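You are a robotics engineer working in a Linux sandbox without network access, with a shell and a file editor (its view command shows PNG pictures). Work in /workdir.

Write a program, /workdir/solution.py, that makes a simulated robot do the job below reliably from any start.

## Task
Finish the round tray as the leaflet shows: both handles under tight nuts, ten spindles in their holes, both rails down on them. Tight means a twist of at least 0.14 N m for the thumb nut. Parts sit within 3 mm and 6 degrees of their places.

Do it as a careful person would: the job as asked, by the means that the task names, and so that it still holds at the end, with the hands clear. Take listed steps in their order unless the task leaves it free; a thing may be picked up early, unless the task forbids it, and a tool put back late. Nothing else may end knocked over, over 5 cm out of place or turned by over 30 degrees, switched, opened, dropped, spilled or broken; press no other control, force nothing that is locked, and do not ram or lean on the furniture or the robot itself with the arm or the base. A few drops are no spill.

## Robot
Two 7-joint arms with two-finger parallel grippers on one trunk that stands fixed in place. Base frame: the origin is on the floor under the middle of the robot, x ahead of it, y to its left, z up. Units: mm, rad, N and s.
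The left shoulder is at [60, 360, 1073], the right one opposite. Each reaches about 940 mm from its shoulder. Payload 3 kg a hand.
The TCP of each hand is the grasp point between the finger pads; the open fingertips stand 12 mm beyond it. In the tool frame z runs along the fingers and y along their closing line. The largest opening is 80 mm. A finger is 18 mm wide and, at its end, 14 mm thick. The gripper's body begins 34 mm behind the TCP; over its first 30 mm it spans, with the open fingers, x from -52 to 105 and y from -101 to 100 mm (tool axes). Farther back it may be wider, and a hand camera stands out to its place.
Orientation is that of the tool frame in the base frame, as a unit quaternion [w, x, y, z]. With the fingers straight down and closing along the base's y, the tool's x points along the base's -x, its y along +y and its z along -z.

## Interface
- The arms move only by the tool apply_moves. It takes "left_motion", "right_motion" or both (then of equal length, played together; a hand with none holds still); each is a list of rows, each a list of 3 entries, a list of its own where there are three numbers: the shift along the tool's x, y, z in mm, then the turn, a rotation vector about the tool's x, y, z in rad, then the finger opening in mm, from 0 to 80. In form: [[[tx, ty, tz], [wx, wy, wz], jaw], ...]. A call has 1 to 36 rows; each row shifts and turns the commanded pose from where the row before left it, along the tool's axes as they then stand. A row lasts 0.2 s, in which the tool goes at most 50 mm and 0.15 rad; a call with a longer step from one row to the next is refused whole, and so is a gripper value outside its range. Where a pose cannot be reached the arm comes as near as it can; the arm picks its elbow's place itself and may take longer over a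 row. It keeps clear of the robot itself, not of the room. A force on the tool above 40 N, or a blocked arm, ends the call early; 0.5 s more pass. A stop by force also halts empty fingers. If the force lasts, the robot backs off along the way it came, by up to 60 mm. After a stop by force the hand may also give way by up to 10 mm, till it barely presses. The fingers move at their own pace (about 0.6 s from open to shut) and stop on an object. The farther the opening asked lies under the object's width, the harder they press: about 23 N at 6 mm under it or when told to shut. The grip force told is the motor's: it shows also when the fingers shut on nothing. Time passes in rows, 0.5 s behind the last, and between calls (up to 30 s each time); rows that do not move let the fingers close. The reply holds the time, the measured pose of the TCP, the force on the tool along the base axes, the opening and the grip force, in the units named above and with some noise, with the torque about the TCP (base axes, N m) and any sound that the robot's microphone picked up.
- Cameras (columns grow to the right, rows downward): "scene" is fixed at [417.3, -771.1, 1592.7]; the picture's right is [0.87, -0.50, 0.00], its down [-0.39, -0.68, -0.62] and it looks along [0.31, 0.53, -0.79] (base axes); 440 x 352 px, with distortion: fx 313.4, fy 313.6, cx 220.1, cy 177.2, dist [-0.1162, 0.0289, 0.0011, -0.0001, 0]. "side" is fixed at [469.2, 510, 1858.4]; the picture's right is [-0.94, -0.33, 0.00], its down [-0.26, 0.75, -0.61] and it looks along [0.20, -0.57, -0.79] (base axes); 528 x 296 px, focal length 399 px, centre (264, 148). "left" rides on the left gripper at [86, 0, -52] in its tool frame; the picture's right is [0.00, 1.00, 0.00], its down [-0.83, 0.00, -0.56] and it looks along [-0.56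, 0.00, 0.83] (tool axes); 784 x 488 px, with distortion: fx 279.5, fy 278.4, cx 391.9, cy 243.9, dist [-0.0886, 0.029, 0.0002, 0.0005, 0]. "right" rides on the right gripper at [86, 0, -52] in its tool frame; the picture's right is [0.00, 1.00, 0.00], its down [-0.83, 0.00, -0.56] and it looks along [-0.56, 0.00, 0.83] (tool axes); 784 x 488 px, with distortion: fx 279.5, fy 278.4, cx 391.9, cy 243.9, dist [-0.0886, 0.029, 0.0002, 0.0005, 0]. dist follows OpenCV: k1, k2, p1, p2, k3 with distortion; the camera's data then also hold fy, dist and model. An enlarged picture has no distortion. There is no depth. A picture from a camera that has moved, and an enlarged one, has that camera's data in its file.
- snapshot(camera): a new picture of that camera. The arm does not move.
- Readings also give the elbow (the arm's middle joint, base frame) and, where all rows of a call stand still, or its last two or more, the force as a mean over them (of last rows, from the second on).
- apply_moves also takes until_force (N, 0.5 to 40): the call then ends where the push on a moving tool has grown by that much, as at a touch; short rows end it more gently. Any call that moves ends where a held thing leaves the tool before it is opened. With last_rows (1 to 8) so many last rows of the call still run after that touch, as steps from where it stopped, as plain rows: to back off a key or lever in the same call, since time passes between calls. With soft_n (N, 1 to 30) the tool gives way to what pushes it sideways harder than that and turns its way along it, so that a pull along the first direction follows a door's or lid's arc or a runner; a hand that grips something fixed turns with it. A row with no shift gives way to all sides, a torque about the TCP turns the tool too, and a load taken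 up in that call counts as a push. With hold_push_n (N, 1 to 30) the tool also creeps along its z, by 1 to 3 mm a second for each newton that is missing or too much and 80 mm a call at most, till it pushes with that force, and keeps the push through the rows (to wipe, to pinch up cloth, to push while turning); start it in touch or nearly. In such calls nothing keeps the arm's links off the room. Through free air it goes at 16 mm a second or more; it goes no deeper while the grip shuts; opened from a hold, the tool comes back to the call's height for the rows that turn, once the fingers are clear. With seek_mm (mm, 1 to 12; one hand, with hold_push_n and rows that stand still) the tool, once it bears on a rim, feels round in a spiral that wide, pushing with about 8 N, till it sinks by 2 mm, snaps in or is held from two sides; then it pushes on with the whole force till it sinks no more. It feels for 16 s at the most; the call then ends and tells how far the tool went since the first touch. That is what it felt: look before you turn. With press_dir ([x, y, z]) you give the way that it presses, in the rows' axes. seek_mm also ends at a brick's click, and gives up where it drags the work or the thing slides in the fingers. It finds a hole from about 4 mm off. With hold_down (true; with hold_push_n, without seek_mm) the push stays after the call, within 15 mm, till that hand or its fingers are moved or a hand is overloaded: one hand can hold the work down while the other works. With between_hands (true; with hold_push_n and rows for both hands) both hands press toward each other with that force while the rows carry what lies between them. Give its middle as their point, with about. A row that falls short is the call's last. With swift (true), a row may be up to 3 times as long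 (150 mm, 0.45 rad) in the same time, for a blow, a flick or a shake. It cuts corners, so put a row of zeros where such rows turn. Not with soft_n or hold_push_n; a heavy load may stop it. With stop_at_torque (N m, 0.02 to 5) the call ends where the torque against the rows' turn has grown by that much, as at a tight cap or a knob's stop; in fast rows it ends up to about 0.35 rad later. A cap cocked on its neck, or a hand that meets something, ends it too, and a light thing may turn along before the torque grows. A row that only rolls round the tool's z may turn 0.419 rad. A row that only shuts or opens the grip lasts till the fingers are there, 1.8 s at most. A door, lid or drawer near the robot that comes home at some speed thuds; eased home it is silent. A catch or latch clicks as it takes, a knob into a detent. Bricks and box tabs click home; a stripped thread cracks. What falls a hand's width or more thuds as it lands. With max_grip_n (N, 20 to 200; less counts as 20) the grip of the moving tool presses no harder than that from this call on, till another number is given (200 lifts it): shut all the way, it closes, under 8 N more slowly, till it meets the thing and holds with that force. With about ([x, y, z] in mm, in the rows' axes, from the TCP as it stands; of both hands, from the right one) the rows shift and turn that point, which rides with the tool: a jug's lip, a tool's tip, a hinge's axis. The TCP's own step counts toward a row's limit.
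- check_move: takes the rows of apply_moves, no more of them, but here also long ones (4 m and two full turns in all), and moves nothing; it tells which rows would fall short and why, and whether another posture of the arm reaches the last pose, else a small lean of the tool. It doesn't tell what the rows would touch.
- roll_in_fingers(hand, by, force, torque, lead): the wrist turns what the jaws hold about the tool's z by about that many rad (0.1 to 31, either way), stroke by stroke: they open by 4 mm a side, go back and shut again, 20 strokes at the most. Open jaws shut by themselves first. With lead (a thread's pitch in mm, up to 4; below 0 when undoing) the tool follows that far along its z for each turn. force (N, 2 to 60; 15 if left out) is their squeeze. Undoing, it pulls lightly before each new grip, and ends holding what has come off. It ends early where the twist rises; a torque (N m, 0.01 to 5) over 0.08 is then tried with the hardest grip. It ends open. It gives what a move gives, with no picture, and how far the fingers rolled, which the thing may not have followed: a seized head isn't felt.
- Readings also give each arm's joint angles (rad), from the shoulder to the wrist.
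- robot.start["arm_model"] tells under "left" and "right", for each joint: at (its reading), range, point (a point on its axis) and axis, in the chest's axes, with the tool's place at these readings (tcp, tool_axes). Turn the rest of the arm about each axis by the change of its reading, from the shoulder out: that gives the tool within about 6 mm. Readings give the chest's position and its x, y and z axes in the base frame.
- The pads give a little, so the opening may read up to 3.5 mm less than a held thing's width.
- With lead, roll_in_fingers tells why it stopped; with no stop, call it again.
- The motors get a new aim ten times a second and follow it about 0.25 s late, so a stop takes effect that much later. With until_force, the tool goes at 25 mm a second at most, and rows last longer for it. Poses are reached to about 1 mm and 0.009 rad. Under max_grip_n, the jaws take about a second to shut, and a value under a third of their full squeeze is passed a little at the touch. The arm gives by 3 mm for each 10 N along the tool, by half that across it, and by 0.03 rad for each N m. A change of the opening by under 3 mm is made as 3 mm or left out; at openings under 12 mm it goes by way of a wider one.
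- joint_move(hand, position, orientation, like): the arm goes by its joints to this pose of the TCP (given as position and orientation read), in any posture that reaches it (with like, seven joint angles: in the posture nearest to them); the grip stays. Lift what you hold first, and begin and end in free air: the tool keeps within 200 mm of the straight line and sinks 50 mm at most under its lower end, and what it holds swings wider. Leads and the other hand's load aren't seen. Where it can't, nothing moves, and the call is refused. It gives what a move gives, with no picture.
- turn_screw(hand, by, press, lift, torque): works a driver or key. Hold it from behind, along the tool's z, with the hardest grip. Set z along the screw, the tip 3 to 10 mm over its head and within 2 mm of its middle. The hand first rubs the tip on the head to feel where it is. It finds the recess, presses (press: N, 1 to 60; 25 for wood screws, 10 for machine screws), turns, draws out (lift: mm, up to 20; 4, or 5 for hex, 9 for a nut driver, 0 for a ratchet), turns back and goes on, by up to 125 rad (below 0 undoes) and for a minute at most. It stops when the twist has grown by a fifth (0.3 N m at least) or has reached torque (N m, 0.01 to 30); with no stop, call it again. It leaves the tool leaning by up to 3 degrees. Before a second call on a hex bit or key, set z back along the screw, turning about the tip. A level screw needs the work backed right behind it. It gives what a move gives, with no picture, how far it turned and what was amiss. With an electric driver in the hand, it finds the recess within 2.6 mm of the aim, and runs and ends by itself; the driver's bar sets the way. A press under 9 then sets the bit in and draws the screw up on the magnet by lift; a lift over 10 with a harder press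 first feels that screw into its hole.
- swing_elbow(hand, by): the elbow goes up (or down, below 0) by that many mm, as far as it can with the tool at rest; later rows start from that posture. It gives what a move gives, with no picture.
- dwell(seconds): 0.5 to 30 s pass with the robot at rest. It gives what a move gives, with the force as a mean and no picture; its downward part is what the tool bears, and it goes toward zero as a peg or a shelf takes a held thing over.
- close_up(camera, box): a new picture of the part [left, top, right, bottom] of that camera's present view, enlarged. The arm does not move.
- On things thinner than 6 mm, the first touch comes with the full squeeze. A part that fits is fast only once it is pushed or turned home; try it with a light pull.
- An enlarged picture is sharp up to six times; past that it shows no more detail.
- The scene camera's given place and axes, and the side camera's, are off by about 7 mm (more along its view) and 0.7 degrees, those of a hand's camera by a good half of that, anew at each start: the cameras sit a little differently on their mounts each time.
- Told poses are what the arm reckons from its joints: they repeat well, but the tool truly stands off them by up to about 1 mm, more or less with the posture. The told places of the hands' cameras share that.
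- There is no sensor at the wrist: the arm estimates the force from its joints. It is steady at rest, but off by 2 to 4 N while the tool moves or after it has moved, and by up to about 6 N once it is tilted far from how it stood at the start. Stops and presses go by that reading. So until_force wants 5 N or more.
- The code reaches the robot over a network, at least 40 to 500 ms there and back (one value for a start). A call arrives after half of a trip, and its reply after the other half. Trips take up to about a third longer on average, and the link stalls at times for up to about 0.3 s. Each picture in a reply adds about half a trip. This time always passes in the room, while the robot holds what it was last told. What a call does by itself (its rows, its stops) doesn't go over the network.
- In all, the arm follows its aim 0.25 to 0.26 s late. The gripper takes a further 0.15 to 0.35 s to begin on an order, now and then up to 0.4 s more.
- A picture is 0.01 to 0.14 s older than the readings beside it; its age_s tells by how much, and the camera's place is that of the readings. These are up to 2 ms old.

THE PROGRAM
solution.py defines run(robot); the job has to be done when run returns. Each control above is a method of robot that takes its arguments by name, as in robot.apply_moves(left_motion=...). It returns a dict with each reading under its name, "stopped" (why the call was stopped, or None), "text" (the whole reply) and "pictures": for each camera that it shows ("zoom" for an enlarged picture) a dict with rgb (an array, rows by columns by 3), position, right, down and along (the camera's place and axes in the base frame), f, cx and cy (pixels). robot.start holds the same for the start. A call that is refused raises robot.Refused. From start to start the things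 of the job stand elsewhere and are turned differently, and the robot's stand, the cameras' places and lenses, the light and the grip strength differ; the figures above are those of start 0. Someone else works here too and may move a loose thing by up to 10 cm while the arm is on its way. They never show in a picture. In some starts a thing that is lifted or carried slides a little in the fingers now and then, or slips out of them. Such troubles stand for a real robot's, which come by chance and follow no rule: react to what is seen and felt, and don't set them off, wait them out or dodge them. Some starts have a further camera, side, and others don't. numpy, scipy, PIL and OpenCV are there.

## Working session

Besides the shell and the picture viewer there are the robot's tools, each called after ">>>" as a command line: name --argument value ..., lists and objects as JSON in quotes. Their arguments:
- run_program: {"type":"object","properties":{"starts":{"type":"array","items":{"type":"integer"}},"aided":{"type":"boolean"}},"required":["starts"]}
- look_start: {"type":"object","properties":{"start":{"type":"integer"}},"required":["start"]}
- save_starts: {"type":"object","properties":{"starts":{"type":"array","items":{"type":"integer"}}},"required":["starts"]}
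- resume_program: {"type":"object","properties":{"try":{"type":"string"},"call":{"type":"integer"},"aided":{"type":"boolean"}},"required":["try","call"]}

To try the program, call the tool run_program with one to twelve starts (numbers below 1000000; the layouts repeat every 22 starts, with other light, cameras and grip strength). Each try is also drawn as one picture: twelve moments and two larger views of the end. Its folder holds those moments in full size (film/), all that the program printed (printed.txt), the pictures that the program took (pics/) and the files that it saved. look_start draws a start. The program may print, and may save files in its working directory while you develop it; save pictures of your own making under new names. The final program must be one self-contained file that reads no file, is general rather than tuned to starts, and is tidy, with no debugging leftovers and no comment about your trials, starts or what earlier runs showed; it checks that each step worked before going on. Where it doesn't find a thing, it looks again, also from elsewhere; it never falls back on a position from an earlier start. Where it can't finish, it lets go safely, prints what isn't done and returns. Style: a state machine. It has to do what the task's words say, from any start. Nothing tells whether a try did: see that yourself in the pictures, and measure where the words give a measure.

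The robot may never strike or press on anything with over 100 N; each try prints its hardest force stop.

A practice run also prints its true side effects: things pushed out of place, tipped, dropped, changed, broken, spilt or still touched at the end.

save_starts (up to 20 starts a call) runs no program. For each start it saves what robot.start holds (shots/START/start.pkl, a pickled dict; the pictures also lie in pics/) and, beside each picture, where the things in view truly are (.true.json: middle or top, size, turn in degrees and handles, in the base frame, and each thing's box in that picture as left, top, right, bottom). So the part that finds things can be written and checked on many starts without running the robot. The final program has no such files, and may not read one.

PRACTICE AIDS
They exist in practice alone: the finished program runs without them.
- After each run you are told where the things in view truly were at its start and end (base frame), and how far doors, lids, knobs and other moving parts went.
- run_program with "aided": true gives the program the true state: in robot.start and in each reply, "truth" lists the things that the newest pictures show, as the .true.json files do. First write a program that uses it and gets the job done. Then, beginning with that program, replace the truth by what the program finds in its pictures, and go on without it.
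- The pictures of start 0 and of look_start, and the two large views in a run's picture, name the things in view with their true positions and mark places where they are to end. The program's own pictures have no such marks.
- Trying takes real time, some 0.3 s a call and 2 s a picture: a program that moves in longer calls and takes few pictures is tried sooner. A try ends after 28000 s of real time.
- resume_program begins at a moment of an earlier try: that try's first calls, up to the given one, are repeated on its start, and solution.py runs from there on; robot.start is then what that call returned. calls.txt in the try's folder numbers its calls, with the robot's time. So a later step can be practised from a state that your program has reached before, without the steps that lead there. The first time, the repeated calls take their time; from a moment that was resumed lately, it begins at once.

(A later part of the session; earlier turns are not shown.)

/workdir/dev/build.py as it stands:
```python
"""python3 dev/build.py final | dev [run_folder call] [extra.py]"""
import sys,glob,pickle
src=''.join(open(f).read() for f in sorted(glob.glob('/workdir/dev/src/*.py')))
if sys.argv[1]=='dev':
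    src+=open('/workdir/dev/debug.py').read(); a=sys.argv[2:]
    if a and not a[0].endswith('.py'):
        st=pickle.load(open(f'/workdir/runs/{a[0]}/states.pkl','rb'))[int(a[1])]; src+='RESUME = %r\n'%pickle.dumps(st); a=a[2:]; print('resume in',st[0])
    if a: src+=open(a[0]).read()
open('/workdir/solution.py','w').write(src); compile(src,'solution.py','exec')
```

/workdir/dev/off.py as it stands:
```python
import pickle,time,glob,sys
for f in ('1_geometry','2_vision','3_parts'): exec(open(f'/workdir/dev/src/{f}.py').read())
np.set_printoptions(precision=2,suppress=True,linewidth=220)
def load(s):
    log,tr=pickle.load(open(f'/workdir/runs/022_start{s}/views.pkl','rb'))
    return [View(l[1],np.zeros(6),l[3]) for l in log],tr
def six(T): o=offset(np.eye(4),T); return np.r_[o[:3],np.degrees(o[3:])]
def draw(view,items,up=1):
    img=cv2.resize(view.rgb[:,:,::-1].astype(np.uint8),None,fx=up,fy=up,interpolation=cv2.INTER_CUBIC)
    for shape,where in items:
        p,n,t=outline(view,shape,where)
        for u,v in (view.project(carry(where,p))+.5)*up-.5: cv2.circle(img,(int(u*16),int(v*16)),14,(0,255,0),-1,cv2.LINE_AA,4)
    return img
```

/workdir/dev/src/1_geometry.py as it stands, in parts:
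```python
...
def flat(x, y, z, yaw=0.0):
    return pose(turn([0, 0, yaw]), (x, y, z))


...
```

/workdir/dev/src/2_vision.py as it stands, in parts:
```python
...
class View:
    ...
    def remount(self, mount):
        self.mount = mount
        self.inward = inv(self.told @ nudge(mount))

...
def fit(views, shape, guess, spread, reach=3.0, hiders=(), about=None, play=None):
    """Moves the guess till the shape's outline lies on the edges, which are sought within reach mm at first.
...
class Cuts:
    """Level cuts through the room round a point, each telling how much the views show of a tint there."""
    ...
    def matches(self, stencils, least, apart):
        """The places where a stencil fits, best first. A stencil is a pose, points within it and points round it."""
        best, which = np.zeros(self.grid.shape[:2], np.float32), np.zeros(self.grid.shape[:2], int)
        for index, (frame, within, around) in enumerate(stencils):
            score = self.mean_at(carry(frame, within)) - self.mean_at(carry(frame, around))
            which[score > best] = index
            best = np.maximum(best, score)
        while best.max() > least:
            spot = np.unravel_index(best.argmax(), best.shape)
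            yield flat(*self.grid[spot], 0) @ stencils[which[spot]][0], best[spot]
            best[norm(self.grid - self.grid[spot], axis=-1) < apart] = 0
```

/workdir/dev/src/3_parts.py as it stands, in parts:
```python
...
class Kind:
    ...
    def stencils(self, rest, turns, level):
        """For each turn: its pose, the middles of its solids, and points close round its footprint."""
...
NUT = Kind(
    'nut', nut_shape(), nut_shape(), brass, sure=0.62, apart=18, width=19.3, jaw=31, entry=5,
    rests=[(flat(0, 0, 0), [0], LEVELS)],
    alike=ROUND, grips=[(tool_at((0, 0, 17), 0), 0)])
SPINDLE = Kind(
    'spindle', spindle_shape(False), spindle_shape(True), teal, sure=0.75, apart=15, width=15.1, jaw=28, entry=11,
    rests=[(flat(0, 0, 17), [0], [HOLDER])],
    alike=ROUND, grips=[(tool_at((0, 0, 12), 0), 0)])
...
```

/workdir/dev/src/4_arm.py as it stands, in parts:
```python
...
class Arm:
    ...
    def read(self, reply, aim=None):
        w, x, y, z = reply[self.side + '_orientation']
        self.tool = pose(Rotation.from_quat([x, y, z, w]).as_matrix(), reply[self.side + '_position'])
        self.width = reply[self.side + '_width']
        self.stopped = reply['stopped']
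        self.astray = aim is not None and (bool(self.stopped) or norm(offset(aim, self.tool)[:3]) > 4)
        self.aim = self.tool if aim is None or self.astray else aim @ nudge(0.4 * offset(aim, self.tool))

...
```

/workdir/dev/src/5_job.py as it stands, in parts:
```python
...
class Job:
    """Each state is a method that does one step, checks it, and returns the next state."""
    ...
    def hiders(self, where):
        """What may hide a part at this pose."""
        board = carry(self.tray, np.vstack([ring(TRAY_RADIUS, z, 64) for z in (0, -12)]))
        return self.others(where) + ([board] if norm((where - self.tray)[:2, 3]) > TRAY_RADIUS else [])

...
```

```bash
cd /workdir && ls /tmp/cal.pkl /tmp/t*.py && cat > /tmp/t6.py <<'EOF'
exec(open('/workdir/dev/off.py').read())
for f in ('4_arm','5_job'): exec(open(f'/workdir/dev/src/{f}.py').read())
cal=pickle.load(open('/tmp/cal.pkl','rb'))
for s in map(int,sys.argv[1:]):
    V,tr=load(s); m,T=cal[s]
    class Rb: start=pickle.load(open(f'shots/{s}/start.pkl','rb'))
    J=Job(Rb)
    for v in V: v.remount(m)
    J.tray=J.home=T
    vs=V[11:15]; mid=vs[0].tool[:3,3]; print(s,'table',J.table,mid)
    for kind in (NUT,SPINDLE):
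        cuts=Cuts(vs,kind.tint,mid,300,2.5)
        rest,turns,levels=kind.rests[0]
        ms=[mm for level in levels for mm in cuts.matches(kind.stencils(rest,turns,J.table+level),0.35,kind.apart)]
        for g,sc in sorted(ms,key=lambda m:-m[1])[:16]:
            out=[]
            for r in (2,4):
                f,sh=fit(vs,kind.shape,g,(3,3,.7,0,0,.05),r,J.hiders(g)); out.append('%.2f %s'%(sh,(f-g)[:3,3].round(1)))
            f,sh=fit(vs,kind.shape,g,(3,3,5,0,0,.05),2); out.append('%.2f %s'%(sh,(f-g)[:3,3].round(1)))
            print(kind.name,g[:3,3].round(),'%.2f'%sc,*out)
EOF
python3 /tmp/t6.py 1 2
```

```text
/tmp/cal.pkl
/tmp/t1.py
/tmp/t2.py
/tmp/t3.py
/tmp/t4.py
/tmp/t5.py
1 table 719.8446575575224 [685.15  14.8  950.46]
nut [655.  55. 741.] 0.93 0.35 [ 0.3 -1.7 -0.1] 0.32 [-0.  -1.5 -0.1] 0.50 [-1.3  1.3 -5.9]
nut [650.  62. 729.] 0.92 0.90 [ 1.9 -3.4  0.3] 0.91 [ 1.9 -3.4  0.3] 0.90 [ 1.9 -3.4  0.5]
nut [655. 105. 741.] 0.91 0.33 [ 0.5  0.6 -0. ] 0.38 [ 0.7  2.  -0. ] 0.45 [-1.2  1.5 -4.9]
nut [655.  12. 741.] 0.90 0.35 [ 0.8 -1.2 -0. ] 0.40 [ 1.1 -1.1 -0.1] 0.40 [-0.2 -1.8 -4.9]
nut [655. -38. 741.] 0.90 0.40 [ 0.2 -0.6 -0.1] 0.38 [ 0.2 -0.6 -0.1] 0.42 [-0.1 -1.  -3. ]
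nut [650.  10. 729.] 0.89 0.90 [ 1.9 -0.9  0.5] 0.90 [ 1.9 -0.9  0.5] 0.89 [ 1.9 -0.9  0.8]
nut [655. 112. 729.] 0.89 0.25 [-0.2 -0.1  0. ] 0.82 [-3.  -3.2  0. ] 0.25 [ 0.2 -0.2  0.8]
nut [655. 115. 720.] 0.84 0.35 [-1.  -0.5 -0.1] 0.40 [-2.  -1.4  0.1] 0.35 [-1.2 -0.3 -0.6]
nut [648.  65. 720.] 0.83 0.31 [ 0.8 -1.7  0. ] 0.41 [ 2.3 -1.9  0. ] 0.40 [ 0.5  0.7 -3.3]
nut [648.  10. 720.] 0.83 0.46 [2.  1.2 0.2] 0.47 [2.  1.3 0.1] 0.48 [2.3 1.1 1.8]
nut [648. -38. 729.] 0.82 0.30 [0.5 0.4 0. ] 0.84 [ 4.3 -3.5  0.3] 0.31 [0.4 0.4 0. ]
nut [650. -48. 720.] 0.75 0.44 [1.6 1.  0.1] 0.44 [1.6 1.  0.1] 0.45 [1.7 1.3 0.9]
nut [655.  57. 759.] 0.44 0.16 [-0.1 -0.9  0. ] 0.27 [-1.4  1.2  0.1] 0.22 [-1.3  0.2 -2. ]
nut [653.  10. 759.] 0.43 0.21 [-0.4  0.1  0. ] 0.22 [-0.3  0.1  0.1] 0.22 [-0.2  0.   0.4]
nut [653. -35. 759.] 0.40 0.27 [-0.9  0.  -0.1] 0.27 [-1.1 -0.1 -0.1] 0.29 [-1.2 -0.3 -0.8]
nut [655. 102. 759.] 0.38 0.31 [-1.6  0.6 -0. ] 0.31 [-1.6  0.6  0. ] 0.35 [-1.3  1.1 -2.8]
spindle [755. -30. 758.] 0.93 0.36 [ 0.5 -1.2  0.1] 0.94 [ 4.8 -1.   0. ] 0.40 [ 0.5 -1.1  2.3]
spindle [755.  95. 758.] 0.91 0.33 [0.9 0.7 0. ] 0.42 [2.5 1.8 0.2] 0.35 [ 1.   0.9 -1.4]
spindle [703.  95. 758.] 0.90 0.46 [-0.3  0.3  0.1] 0.95 [ 2.5  4.1 -0.1] 0.50 [-0.2  0.3  1.7]
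spindle [755.  35. 758.] 0.87 0.42 [ 2.   0.6 -0. ] 0.92 [ 4.9 -0.9 -0. ] 0.43 [ 2.1  0.6 -1.8]
spindle [813.  30. 758.] 0.86 0.48 [0.2 2.1 0.1] 0.93 [2.3 4.  0. ] 0.51 [0.2 2.2 2.9]
spindle [810. -28. 758.] 0.81 0.39 [ 0.  -0.2  0. ] 0.95 [ 4.8 -3.4  0.1] 0.43 [ 0.  -0.2  0.7]
spindle [865. -33. 758.] 0.79 0.45 [0.1 1.3 0. ] 1.00 [4.9 1.3 0. ] 0.70 [2.8 1.3 1.8]
spindle [813.  95. 758.] 0.78 0.96 [ 2.3  4.  -0. ] 0.97 [2.3 4.  0. ] 0.58 [1.1 2.1 0.6]
spindle [865.  30. 758.] 0.77 0.48 [1.3 2.  0. ] 0.96 [4.6 4.  0.2] 0.58 [2.5 2.7 0.4]
spindle [870.  95. 758.] 0.73 0.19 [-1.  -0.2 -0. ] 0.95 [-0.2  4.  -0. ] 0.25 [ 1.2 -0.3 -2.5]
spindle [880. -33. 758.] 0.51 0.46 [-0.1  0.6  0. ] 0.45 [-0.1  0.6  0. ] 0.44 [-0.   0.6 -0. ]
spindle [880.  32. 758.] 0.49 0.20 [-0.7 -0.6  0.1] 0.23 [-0.7 -0.6  0.1] 0.20 [-1.  -0.6  0.7]
spindle [825. 105. 758.] 0.44 0.23 [0.8 0.2 0. ] 0.23 [0.8 0.2 0. ] 0.22 [ 1.1  0.3 -0.8]
spindle [883. 105. 758.] 0.44 0.20 [ 0.  -0.6 -0.1] 0.19 [ 0.3 -0.6 -0. ] 0.22 [ 0.8 -0.2 -1.4]
spindle [825. -35. 758.] 0.40 0.10 [ 0.1  0.6 -0.1] 0.21 [-0.4 -2.6  0. ] 0.11 [ 0.1  0.7 -0.9]
spindle [768. 105. 758.] 0.36 0.23 [-1.4 -1.1 -0. ] 0.24 [-1.4 -1.  -0. ] 0.23 [-1.5 -1.1 -0. ]
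2 table 720.0459160953161 [671.59  10.81 949.34]
nut [657.  76. 729.] 0.86 0.33 [ 0.4 -1.1 -0.1] 0.86 [-5.4 -2.   0.3] 0.40 [ 0.4 -1.1 -1.3]
nut [654.  68. 741.] 0.85 0.31 [ 0.2 -1.3 -0.1] 0.32 [ 0.1 -1.3 -0. ] 0.36 [-0.5  0.5 -2.9]
nut [654.  26. 729.] 0.84 0.34 [ 0.8 -0.4 -0.1] 0.78 [-5.  -2.   0.2] 0.37 [ 0.8 -0.4 -0.6]
nut [652.  21. 741.] 0.82 0.41 [ 0.4 -1.  -0.2] 0.41 [ 0.4 -1.  -0.2] 0.49 [-0.1  0.  -3.4]
nut [649. -22. 741.] 0.81 0.30 [-0.3  0.4 -0.1] 0.33 [ 2.  -0.  -0.2] 0.54 [ 0.  -2.4 -6.3]
nut [659. 123. 729.] 0.81 0.25 [-0.3  0.   0.1] 0.83 [-5.8  0.6 -0. ] 0.26 [-0.3 -0.   0.2]
nut [654. 118. 741.] 0.81 0.34 [1.2 0.9 0.1] 0.37 [1.2 0.9 0.1] 0.39 [ 1.3  1.3 -4. ]
nut [649. -27. 729.] 0.80 0.86 [-2.1  0.5  0.3] 0.86 [-2.1  0.5  0.3] 0.85 [-2.1  0.5  0.5]
nut [657. 128. 720.] 0.79 0.43 [-1.3  1.   0.1] 0.45 [-2.  -2.6  0. ] 0.42 [-1.4  0.9  0. ]
nut [654.  78. 720.] 0.77 0.41 [-0.7 -1.2  0. ] 0.40 [-1.3 -1.3  0. ] 0.40 [-0.7 -0.7  0.8]
nut [647.  23. 720.] 0.77 0.36 [ 0.1  0.4 -0. ] 0.33 [ 1.4 -0.1  0. ] 0.36 [ 0.1  0.4 -0.1]
nut [649. -27. 720.] 0.75 0.43 [-0.8  0.3  0.1] 0.43 [-0.7  0.3  0.1] 0.69 [-1.5  0.6  7. ]
spindle [749. -19. 758.] 0.90 0.19 [-0.1 -0.2  0. ] 0.38 [ 2.4 -1.9  0. ] 0.22 [-0.2  0.   1.3]
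spindle [752.  43. 758.] 0.89 0.43 [ 3.  -0.5  0.1] 0.93 [6.4 1.1 0. ] 0.46 [ 2.8 -0.8 -1. ]
spindle [707. 106. 758.] 0.84 0.43 [-0.3  1.4 -0. ] 0.44 [-0.2  1.4 -0. ] 0.39 [-0.2  1.5 -1. ]
spindle [757. 106. 758.] 0.83 0.38 [1.2 0.7 0.1] 0.95 [ 4.1  3.5 -0. ] 0.37 [1.2 0.7 0.9]
spindle [807. -22. 758.] 0.82 0.40 [ 1.3  0.9 -0. ] 0.96 [ 3.7 -1.2  0.2] 0.47 [1.6 1.3 0.2]
spindle [812.  38. 758.] 0.81 0.96 [ 1.4  3.7 -0. ] 0.96 [1.4 3.7 0. ] 0.95 [1.4 3.7 0. ]
spindle [859. -27. 758.] 0.79 0.47 [1.9 0.5 0. ] 0.48 [2.4 0.5 0.1] 0.44 [ 1.3  0.3 -1. ]
spindle [862.  41. 758.] 0.77 0.40 [ 1.8 -0.4 -0.1] 0.41 [ 1.8 -0.4 -0.1] 0.39 [-0.5  0.2  1.4]
spindle [814. 103. 758.] 0.76 0.97 [1.6 3.7 0. ] 0.97 [1.6 3.7 0. ] 0.97 [1.6 3.7 0. ]
spindle [867. 106. 758.] 0.71 0.44 [ 0.3 -1.5  0. ] 0.95 [ 4.1 -1.   0. ] 0.52 [ 0.3 -1.3  3.3]
spindle [877.  38. 758.] 0.58 0.24 [ 1.6 -0.2  0.1] 0.20 [ 0.1 -0.   0. ] 0.21 [ 0.6 -0.3  0.7]
spindle [874. -24. 758.] 0.49 0.38 [ 1.2 -0.8  0. ] 0.38 [ 1.2 -0.8  0. ] 0.47 [ 1.2 -0.6 -0.9]
spindle [882. 108. 758.] 0.49 0.24 [-1.8 -0.7 -0.1] 0.24 [-1.3 -2.6 -0. ] 0.23 [-0.9 -0.5 -1.2]
spindle [827. 113. 758.] 0.39 0.20 [-1.5  0.2 -0.1] 0.24 [0.3 0.8 0. ] 0.24 [-0.6  0.5 -2. ]
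spindle [769. 116. 758.] 0.35 0.23 [-0.   0.6  0. ] 0.23 [-0.   0.6  0. ] 0.25 [-0.1  0.6  0.2]
```

```bash
cd /workdir && python3 - <<'EOF'
p='dev/src/2_vision.py'; s=open(p).read()
old=s[s.index("        while best.max() > least:"):]
new='''        smooth = cv2.GaussianBlur(best, (0, 0), 1.5) * (best > least)
        while smooth.any():
            spot = np.unravel_index(smooth.argmax(), best.shape)
            yield flat(*self.grid[spot], 0) @ stencils[which[spot]][0], best[spot]
            smooth[norm(self.grid - self.grid[spot], axis=-1) < apart] = 0


'''
open(p,'w').write(s.replace(old,new))
EOF
python3 /tmp/t6.py 2 | head -24; python3 /tmp/t5.py 1 2 3 4 5 6 7 8 9 10 11 12
```

```text
2 table 720.0459160953161 [671.59  10.81 949.34]
nut [649.  23. 729.] 0.84 0.79 [-0.   0.5  0.2] 0.79 [-0.   0.5  0.2] 0.78 [-0.   0.5  0.4]
nut [652.  23. 741.] 0.82 0.26 [ 0.9  0.2 -0. ] 0.25 [-0.6 -0.4 -0.1] 0.41 [-1.3 -0.7 -5.8]
nut [654. 118. 741.] 0.81 0.34 [1.2 0.9 0.1] 0.37 [1.2 0.9 0.1] 0.39 [ 1.3  1.3 -4. ]
nut [649. -24. 741.] 0.80 0.28 [-0.2 -0.  -0. ] 0.44 [-1.6 -1.9 -0.2] 0.52 [ 0.   0.  -6.3]
nut [654. 123. 729.] 0.80 0.82 [-0.9  0.6  0. ] 0.82 [-0.9  0.6 -0. ] 0.82 [-0.8  0.6 -0. ]
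nut [652.  71. 741.] 0.79 0.27 [ 1.4  0.1 -0.1] 0.28 [ 2.6  1.4 -0.1] 0.40 [ 0.9  0.6 -7. ]
nut [652.  73. 729.] 0.79 0.85 [-0.5  0.4  0.3] 0.85 [-0.5  0.4  0.3] 0.85 [-0.5  0.4  0.6]
nut [647. -27. 729.] 0.77 0.86 [0.4 0.5 0.3] 0.86 [0.4 0.5 0.3] 0.86 [0.4 0.5 0.5]
nut [654. 126. 720.] 0.77 0.45 [ 0.4 -0.1  0.1] 0.43 [ 0.4 -0.1  0.1] 0.83 [-0.9 -1.8  8.7]
nut [649.  23. 720.] 0.74 0.40 [-0.4 -1.3  0.1] 0.38 [ 0.2 -0.3  0. ] 0.79 [-0.   0.5  9.3]
nut [652.  76. 720.] 0.74 0.43 [0.4 1.2 0.2] 0.40 [-1.6 -1.5  0.1] 0.86 [-0.5 -2.   9.4]
nut [647. -27. 720.] 0.72 0.37 [0.2 0.1 0.1] 0.36 [0.2 0.1 0.1] 0.86 [0.4 0.5 9.3]
spindle [752. -19. 758.] 0.82 0.42 [ 0.1  1.3 -0. ] 0.95 [ 3.7 -1.5  0. ] 0.43 [-0.1  1.6 -1.3]
spindle [807. -22. 758.] 0.82 0.40 [ 1.3  0.9 -0. ] 0.96 [ 3.7 -1.2  0.2] 0.47 [1.6 1.3 0.2]
spindle [704. 108. 758.] 0.77 0.34 [-0.3  0.2 -0. ] 0.94 [ 1.7  3.2 -0.1] 0.42 [-0.4  0.3  3.2]
spindle [754.  43. 758.] 0.76 0.43 [ 0.5 -0.5  0. ] 0.92 [3.9 1.1 0. ] 0.44 [ 0.5 -0.6  0.5]
spindle [814. 106. 758.] 0.74 0.97 [1.6 1.2 0. ] 0.97 [1.6 1.2 0. ] 0.97 [ 1.6  1.2 -0. ]
spindle [862. -24. 758.] 0.70 0.99 [ 3.6 -1.   0. ] 0.99 [ 3.6 -1.  -0. ] 0.51 [0.3 0.6 2.6]
spindle [812.  41. 758.] 0.70 0.95 [1.4 1.2 0. ] 0.95 [1.4 1.2 0. ] 0.95 [1.4 1.2 0. ]
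spindle [864.  38. 758.] 0.70 0.98 [3.9 1.4 0. ] 0.98 [3.9 1.4 0. ] 0.98 [3.9 1.4 0.1]
spindle [759. 108. 758.] 0.68 0.93 [ 1.7  1.  -0. ] 0.93 [ 1.7  1.  -0. ] 0.93 [ 1.7  1.  -0. ]
spindle [869. 103. 758.] 0.63 0.95 [1.6 1.5 0. ] 0.95 [1.6 1.5 0. ] 0.95 [1.6 1.5 0. ]
spindle [877. -27. 758.] 0.48 0.41 [-0.8  1.5 -0.1] 0.41 [-0.7  1.5 -0.1] 0.42 [-0.4  1.5 -0.8]
1 [ 1.22 -5.92 -0.34  0.   -0.    0.05] [-2.78  2.08 -0.34  0.   -0.    0.05]
  14.1s nnnnssssssssss
  21.6s nnnnsssssssssshhrr
2 [ 1.79  1.57 -0.55  0.    0.    0.08] [-2.21  1.49  3.45  0.    0.    0.08]
  13.5s nnnnssssssssss
  21.6s nnnnsssssssssshhrr
3 [-0.94 -2.45 -0.73  0.   -0.    1.01] [-1.15  1.55 -0.73  0.   -0.    1.01]
  13.7s nnnnssssssssss
  18.6s nnnnsssssssssshhrr
4 [ 0.29 -0.38 -1.08 -0.   -0.    0.5 ] [ 0.29 -0.38 -1.08 -0.   -0.    0.5 ]
  12.4s nnnnssssssssss
  17.5s nnnnsssssssssshhrr
5 [-1.5   2.61 -0.65  0.    0.   -0.44] [-1.46 -1.39 -0.65  0.    0.    0.56]
  12.2s nnnnssssssssss
  18.6s nnnnsssssssssshhrr
6 [ 3.61 -4.14 -8.76 -0.   -0.    0.06] [-0.59 -0.36 -8.76 -0.   -0.    1.06]
  12.5s nnnnssssssssss
  17.0s nnnnsssssssssshhrr
7 [ 4.68  1.41  0.77 -0.   -0.    0.68] [ 0.68  1.22  0.77 -0.   -0.   -0.32]
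  13.3s nnnnssssssssss
  19.6s nnnnsssssssssshhrr
8 [-1.03  3.92 -8.18 -0.   -0.   -0.79] [-0.88 -0.08 -4.18 -0.   -0.    0.21]
  12.7s nnnnssssssssss
  17.2s nnnnsssssssssshhrr
9 [-1.34 -1.42 -8.13 -0.    0.   -0.31] [-1.34 -1.42 -4.13 -0.    0.   -0.31]
  12.9s nnnnssssssssss
  18.1s nnnnsssssssssshhrr
10 [ 2.33  2.05 -1.18  0.    0.   -0.63] [-1.85 -1.76 -1.18  0.    0.   -0.63]
  12.2s nnnnssssssssss
  17.6s nnnnsssssssssshhrr
11 [ 0.28  5.19 -1.1  -0.    0.    0.46] [ 0.45  1.2  -1.1  -0.    0.    0.46]
  13.6s nnnnssssssssss
  18.6s nnnnsssssssssshhrr
12 [-0.38 -2.12 -8.22 -0.   -0.   -0.65] [-0.06  1.87 -4.22 -0.   -0.   -0.65]
  14.6s nnnnssssssssss
  22.3s nnnnsssssssssshhrr
```

```bash
cd /workdir && python3 dev/build.py dev
```

```text
(no output)
```

>>> run_program --starts '[0,1]'

```text
start 0: the program ran to its end; ended at 551 s after 297 calls; force stops 0; side effects: none; picture: runs/024_start0/film.png
truly, at the start (base frame, mm): rose tray board middle [757.0, -256.0, 747.0], turned -87.0 degrees; spindle middle [872.0, 112.0, 758.0], turned -89.0 degrees; spindle middle [874.0, 47.0, 758.0], turned -89.0 degrees; spindle middle [875.0, -18.0, 758.0], turned -89.0 degrees; spindle middle [817.0, 111.0, 758.0], turned -89.0 degrees; spindle middle [819.0, 46.0, 758.0], turned -89.0 degrees; spindle middle [820.0, -19.0, 758.0], turned -89.0 degrees; spindle middle [762.0, 109.0, 758.0], turned -89.0 degrees; spindle middle [764.0, 44.0, 758.0], turned -89.0 degrees; spindle middle [765.0, -21.0, 758.0], turned -89.0 degrees; spindle middle [707.0, 108.0, 758.0], turned -89.0 degrees; curved rail middle [760.0, -493.0, 736.0], turned 4.0 degrees; bow handle middle [767.0, -600.0, 748.0], turned -86.0 degrees; curved rail middle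 [764.0, -545.0, 736.0], turned 4.0 degrees; bow handle middle [770.0, -645.0, 748.0], turned -86.0 degrees; thumb nut middle [654.0, 117.0, 739.0], turned 1.0 degrees
truly, at the end (base frame, mm): rose tray board middle [687.0, -256.0, 747.0], turned -91.0 degrees; spindle middle [873.0, 112.0, 758.0], turned -89.0 degrees; spindle middle [874.0, 47.0, 758.0], turned -89.0 degrees; spindle middle [876.0, -18.0, 758.0], turned -89.0 degrees; spindle middle [818.0, 111.0, 758.0], turned -89.0 degrees; spindle middle [819.0, 46.0, 758.0], turned -89.0 degrees; spindle middle [821.0, -19.0, 758.0], turned -89.0 degrees; spindle middle [763.0, 109.0, 758.0], turned -89.0 degrees; spindle middle [764.0, 44.0, 758.0], turned -89.0 degrees; spindle middle [766.0, -21.0, 758.0], turned -89.0 degrees; spindle middle [708.0, 108.0, 758.0], turned -89.0 degrees; curved rail middle [760.0, -493.0, 736.0], turned 4.0 degrees; bow handle middle [683.0, -378.0, 779.0], turned -90.0 degrees; curved rail middle [764.0, -545.0, 736.0], turned 4.0 degrees; bow handle middle [690.0, -135.0, 779.0], turned 89.0 degrees; thumb nut middle [553.0, -242.0, 770.0], turned -61.0 degrees
Not done: near left nut, far left nut, near right nut, far right nut, far spindle 1, far spindle 2, far spindle 3, far spindle 4, far spindle 5, far rail, near spindle 1, near spindle 2, near spindle 3, near spindle 4, near spindle 5, near rail.

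start 1: the program ran to its end; ended at 434 s after 210 calls; force stops 0; side effects: none; picture: runs/024_start1/film.png
truly, at the start (base frame, mm): rose tray board middle [765.0, -265.0, 747.0], turned -90.0 degrees; spindle middle [870.0, 100.0, 758.0], turned -90.0 degrees; spindle middle [870.0, 35.0, 758.0], turned -90.0 degrees; spindle middle [870.0, -30.0, 758.0], turned -90.0 degrees; spindle middle [815.0, 100.0, 758.0], turned -90.0 degrees; spindle middle [815.0, 35.0, 758.0], turned -90.0 degrees; spindle middle [815.0, -30.0, 758.0], turned -90.0 degrees; spindle middle [760.0, 100.0, 758.0], turned -90.0 degrees; spindle middle [760.0, 35.0, 758.0], turned -90.0 degrees; spindle middle [760.0, -30.0, 758.0], turned -90.0 degrees; spindle middle [705.0, 100.0, 758.0], turned -90.0 degrees; curved rail middle [720.0, -502.0, 736.0], turned 8.0 degrees; bow handle middle [734.0, -609.0, 748.0], turned -82.0 degrees; curved rail middle [727.0, -554.0, 736.0], turned 8.0 degrees; bow handle middle [740.0, -654.0, 748.0], turned -82.0 degrees; thumb nut middle [652.0, 110.0, 739.0], turned 0.0 degrees
truly, at the end (base frame, mm): rose tray board middle [685.0, -265.0, 747.0], turned -93.0 degrees; spindle middle [870.0, 100.0, 758.0], turned -90.0 degrees; spindle middle [870.0, 35.0, 758.0], turned -90.0 degrees; spindle middle [870.0, -30.0, 758.0], turned -90.0 degrees; spindle middle [815.0, 100.0, 758.0], turned -90.0 degrees; spindle middle [815.0, 35.0, 758.0], turned -90.0 degrees; spindle middle [815.0, -30.0, 758.0], turned -90.0 degrees; spindle middle [760.0, 100.0, 758.0], turned -90.0 degrees; spindle middle [760.0, 35.0, 758.0], turned -90.0 degrees; spindle middle [760.0, -30.0, 758.0], turned -90.0 degrees; spindle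 middle [705.0, 100.0, 758.0], turned -90.0 degrees; curved rail middle [720.0, -502.0, 736.0], turned 8.0 degrees; bow handle middle [677.0, -387.0, 779.0], turned -93.0 degrees; curved rail middle [727.0, -554.0, 736.0], turned 8.0 degrees; bow handle middle [693.0, -145.0, 779.0], turned 87.0 degrees; thumb nut middle [547.0, -249.0, 770.0], turned -65.0 degrees
Not done: near left nut, far left nut, near right nut, far right nut, far spindle 1, far spindle 2, far spindle 3, far spindle 4, far spindle 5, far rail, near spindle 1, near spindle 2, near spindle 3, near spindle 4, near spindle 5, near rail.
```

```bash
cd /workdir && grep -c . runs/024_start0/debug.txt && grep '^==' runs/024_start0/debug.txt | cut -c1-80 && awk '/^== PICK.*near left nut/{f=1} f' runs/024_start0/debug.txt | head -75 | cut -c1-200
```

```text
442
== PARK_LEFT call 0 t0 cpu0  
== FIND_TRAY call 1 t3 cpu0  
== CALIBRATE call 5 t9 cpu1  
== SEARCH call 19 t35 cpu2  
== CHOOSE call 35 t84 cpu19  
== PICK call 35 t84 cpu19 left handle try0
== PLACE call 43 t107 cpu19 left handle try1
== CHECK call 56 t133 cpu20 left handle try1
== CHOOSE call 59 t137 cpu20 left handle try1
== PICK call 59 t137 cpu20 right handle try0
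== PLACE call 68 t157 cpu20 right handle try1
== CHECK call 118 t231 cpu22 right handle try1
== CHOOSE call 121 t235 cpu23 right handle try1
== SLIDE_TRAY call 121 t235 cpu23 near left nut try0
== CHOOSE call 142 t276 cpu24 near left nut try0
== PICK call 142 t276 cpu24 near left nut try0
== PLACE call 150 t294 cpu24 near left nut try1
== CHECK call 162 t314 cpu24 near left nut try1
== SEARCH call 182 t352 cpu26 near left nut try1
== CHOOSE call 190 t368 cpu29 near left nut try1
== PICK call 190 t368 cpu29 near left nut try1
== SEARCH call 196 t386 cpu29 near left nut try2
== CHOOSE call 205 t406 cpu32 near left nut try2
== PICK call 205 t406 cpu33 near left nut try2
== PLACE call 213 t428 cpu33 near left nut try3
== LEAVE call 289 t526 cpu37 near left nut try3
== PICK call 142 t276 cpu24 near left nut try0
  #143 t282 apply n16 [653.5 117.3 866.1] y2.36 [-0.  0.] f [-1.  -0.3  0.9] w 31.1 q6 1.06  
  #144 snapshot
     fit nut v1 r4.0 0.84 [654.2 117.6 728.6] d [ 0.2 -0.1  0.1  0.  -0.  -0. ]
  #145 t287 apply n21 [654.5 117.2 775.3] y2.36 [-0.  0.] f [ 0.2 -1.5  1. ] w 31.1 q6 0.95  
  #146 snapshot
     fit nut v1 r4.0 0.80 [653.5 118.  728.7] d [-0.7  0.4  0.1 -0.  -0.   0.1]
  #147 t289 apply n2 [653.4 118.  765.7] y2.36 [-0.  0.] f [ 0.  -1.2  1.9] w 31.1 q6 0.94  
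  #148 t291 apply n8 [654.  117.8 745.8] y2.36 [-0.  0.] f [-0.1 -0.3  1.8] w 31.1 q6 0.93  
  #149 t293 apply n2 [653.9 117.8 745.8] y2.36 [ 0.01 -0.  ] f [-1.  -0.9  2.1] w 19.3 q6 0.93  
  #150 t294 apply n5 [653.9 118.3 760.7] y2.36 [ 0.01 -0.  ] f [ 0.5 -0.5 -0.8] w 19.3 q6 0.94  
== PLACE call 150 t294 cpu24 near left nut try1
  #151 t296 apply n6 [653.5 117.7 865.1] y2.36 [ 0.01 -0.  ] f [ 1.5 -1.1  1.2] w 19.3 q6 1.06  
  #152 t300 apply n16 [ 551.1 -242.6  866. ] y1.29 [-0.01 -0.01] f [-1.  -0.1 -0.5] w 19.3 q6 0.54  
  #153 snapshot
     fit nut-held v1 r2.0 0.79 [ 550.7 -242.1  848.9] d [-0.1 -0.2 -0.   0.   0.  -0. ]
     fit tray v1 r4.0 0.65 [ 687.  -255.4  759.2] d [-0.2 -0.2  0.2  0.  -0.  -0.1]
  #154 t305 apply n16 [ 551.4 -242.3  803.1] y1.29 [-0.01 -0.01] f [ 0.3 -0.9  2.3] w 19.3 q6 0.40  
  #155 snapshot
  #156 close_up
     fit nut-held v2 r2.0 0.90 [ 551.  -242.   785.9] d [-0.3  0.   0.1  0.1 -0.  -0. ]
     fit tray v1 r2.0 0.76 [ 686.9 -255.7  759.4] d [-0.1 -0.3  0.2  0.  -0.  -0.1]
  #157 t308 apply n5 [ 552.4 -242.6  793.5] y1.29 [-0.01 -0.01] f [-0.1 -0.5  1.3] w 19.3 q6 0.38  
  #158 t310 apply n8 [ 552.5 -242.1  786.9] y1.28 [ 0.   -0.01] f [-0.5 -1.   1. ] w 19.3 q6 0.36  
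  #159 snapshot
  #160 close_up
     fit nut-held v2 r2.0 1.00 [ 551.8 -241.7  769.6] d [-0.1  0.   0.   0.1 -0.  -0. ]
     fit tray v1 r2.0 0.77 [ 686.6 -255.6  759.6] d [-0.3  0.   0.1  0.  -0.  -0.1]
  #161 t312 apply n2 [ 552.5 -242.1  787. ] y1.28 [ 0.   -0.01] f [-0.6 -1.   1. ] w 19.3 q6 0.36  
  #162 t314 apply n2 [ 552.5 -242.1  787. ] y1.28 [ 0.   -0.01] f [-0.6 -1.   1.2] w 31.3 q6 0.36  
== CHECK call 162 t314 cpu24 near left nut try1
  #163 t315 apply n4 [ 552.4 -242.3  806.6] y1.28 [ 0.   -0.01] f [ 0.  -0.6  1.2] w 31.3 q6 0.40  
  #164 t317 apply n5 [ 552.5 -242.2  831.5] y1.28 [ 0.   -0.01] f [-0.8 -0.8  0.3] w 31.3 q6 0.46  
  #165 snapshot
     fit tray v1 r3.0 0.90 [ 687.  -255.7  759.7] d [ 0.3 -0.1  0.1  0.  -0.   0. ]
     fit nut v1 r4.0 0.13 [ 552.3 -242.5  769.7] d [-0.2  0.  -0.  -0.  -0.1  0. ]
     fit nut v1 r2.0 0.17 [ 552.3 -242.5  769.7] d [-0.2  0.  -0.  -0.  -0.1  0. ]
     fit nut v1 r7.0 0.14 [ 552.3 -242.5  769.7] d [-0.2  0.  -0.  -0.  -0.1  0. ]
  #166 t319 apply n2 [ 552.3 -242.4  866.8] y1.28 [ 0.   -0.01] f [-0.4 -0.4 -0.3] w 31.3 q6 0.54  
  #167 t323 apply n19 [ 687.1 -255.4  949.7] y3.31 [0. 0.] f [-0.4  0.9  0.3] w 79.7 q6 0.91  
  #168 snapshot
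  #169 t328 apply n16 [ 687.  -255.6  949.9] y1.74 [ 0. -0.] f [ 0.1 -0.7  1.3] w 79.7 q6 0.90  
  #170 snapshot
  #171 t332 apply n16 [ 686.9 -255.8  949.9] y0.17 [0. 0.] f [ 0.3 -0.9  1.6] w 79.7 q6 0.89  
  #172 snapshot
  #173 t336 apply n16 [ 686.8 -256.   949.6] y-1.41 [-0. -0.] f [-0.1  0.2  0.2] w 79.7 q6 0.90  
  #174 snapshot
     fit tray v4 r7.0 0.72 [ 687.3 -255.4  759.2] d [ 0.3  0.4 -0.6  0.  -0.  -0.9]
     fit tray v4 r3.0 0.72 [ 687.3 -255.4  759. ] d [ 0.   0.  -0.1  0.  -0.  -0. ]
  #175 t339 apply n4 [ 687.6 -255.1  948.8] y-1.41 [-0. -0.] f [-0.6 -1.5  0.5] w 79.7 q6 0.90  
  #176 snapshot
  #177 t344 apply n16 [ 687.6 -255.2  949.1] y0.17 [-0. -0.] f [ 0.5 -0.8  1.2] w 79.7 q6 0.89  
  #178 snapshot
  #179 t348 apply n16 [ 687.3 -255.5  949.2] y1.74 [-0.  0.] f [0.3 0.3 1.6] w 79.7 q6 0.90  
  #180 snapshot
  #181 t352 apply n16 [ 687.2 -255.   948.6] y3.31 [ 0. -0.] f [-0.4  0.3  2.6] w 79.7 q6 0.91  
  #182 snapshot
     fit nut v4 r4.0 0.23 [ 553.1 -242.4  768.3] d [ 0.3  0.1 -0.8 -0.2  0.4 -0. ]
     fit nut v4 r2.0 0.22 [ 553.  -242.5  768.4] d [ 0.2 -0.  -0.6  0.1  0.3  0. ]
     fit nut v4 r7.0 0.24 [ 553.1 -242.4  768.3] d [ 0.2  0.  -0.7  0.   0.4  0. ]
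== SEARCH call 182 t352 cpu26 near left nut try1
  #183 t355 apply n4 [ 687.2 -255.   948.7] y3.31 [ 0. -0.] f [-0.4  0.3  2.7] w 79.7 q6 0.91  
  #184 snapshot
  #185 t359 apply n16 [ 687.2 -255.9  949.5] y1.74 [-0.    0.01] f [ 0.5 -1.2  0.8] w 79.7 q6 0.90  
  #186 snapshot
  #187 t363 apply n16 [ 687.3 -255.1  949.2] y0.17 [-0.    0.01] f [ 0.3 -0.6  2. ] w 79.7 q6 0.89  
  #188 snapshot
  #189 t368 apply n16 [ 687.  -254.9  948.8] y-1.40 [-0. -0.] f [-0.6 -0.2  1.3] w 79.7 q6 0.90  
  #190 snapshot
     fit tray v4 r3.0 0.72 [ 687.3 -255.4  759. ] d [ 0.  -0.  -0.1  0.  -0.   0. ]
   loose n(655,68,729) n(657,18,728) s(762,110,757) s(821,-18,757) s(766,-20,757) s(764,46,757) s(819,47,757) s(818,112,757) s(707,109,757) s(876,-17,757) s(874,48,757) s(873,113,758) r(763,-526,728) 
== CHOOSE call 190 t368 cpu29 near left nut try1
== PICK call 190 t368 cpu29 near left nut try1
  #191 t377 apply n22 [656.4  67.3 865.6] y1.04 [0. 0.] f [ 0.5 -0.5  1.3] w 31.1 q6 0.95  
  #192 snapshot
```

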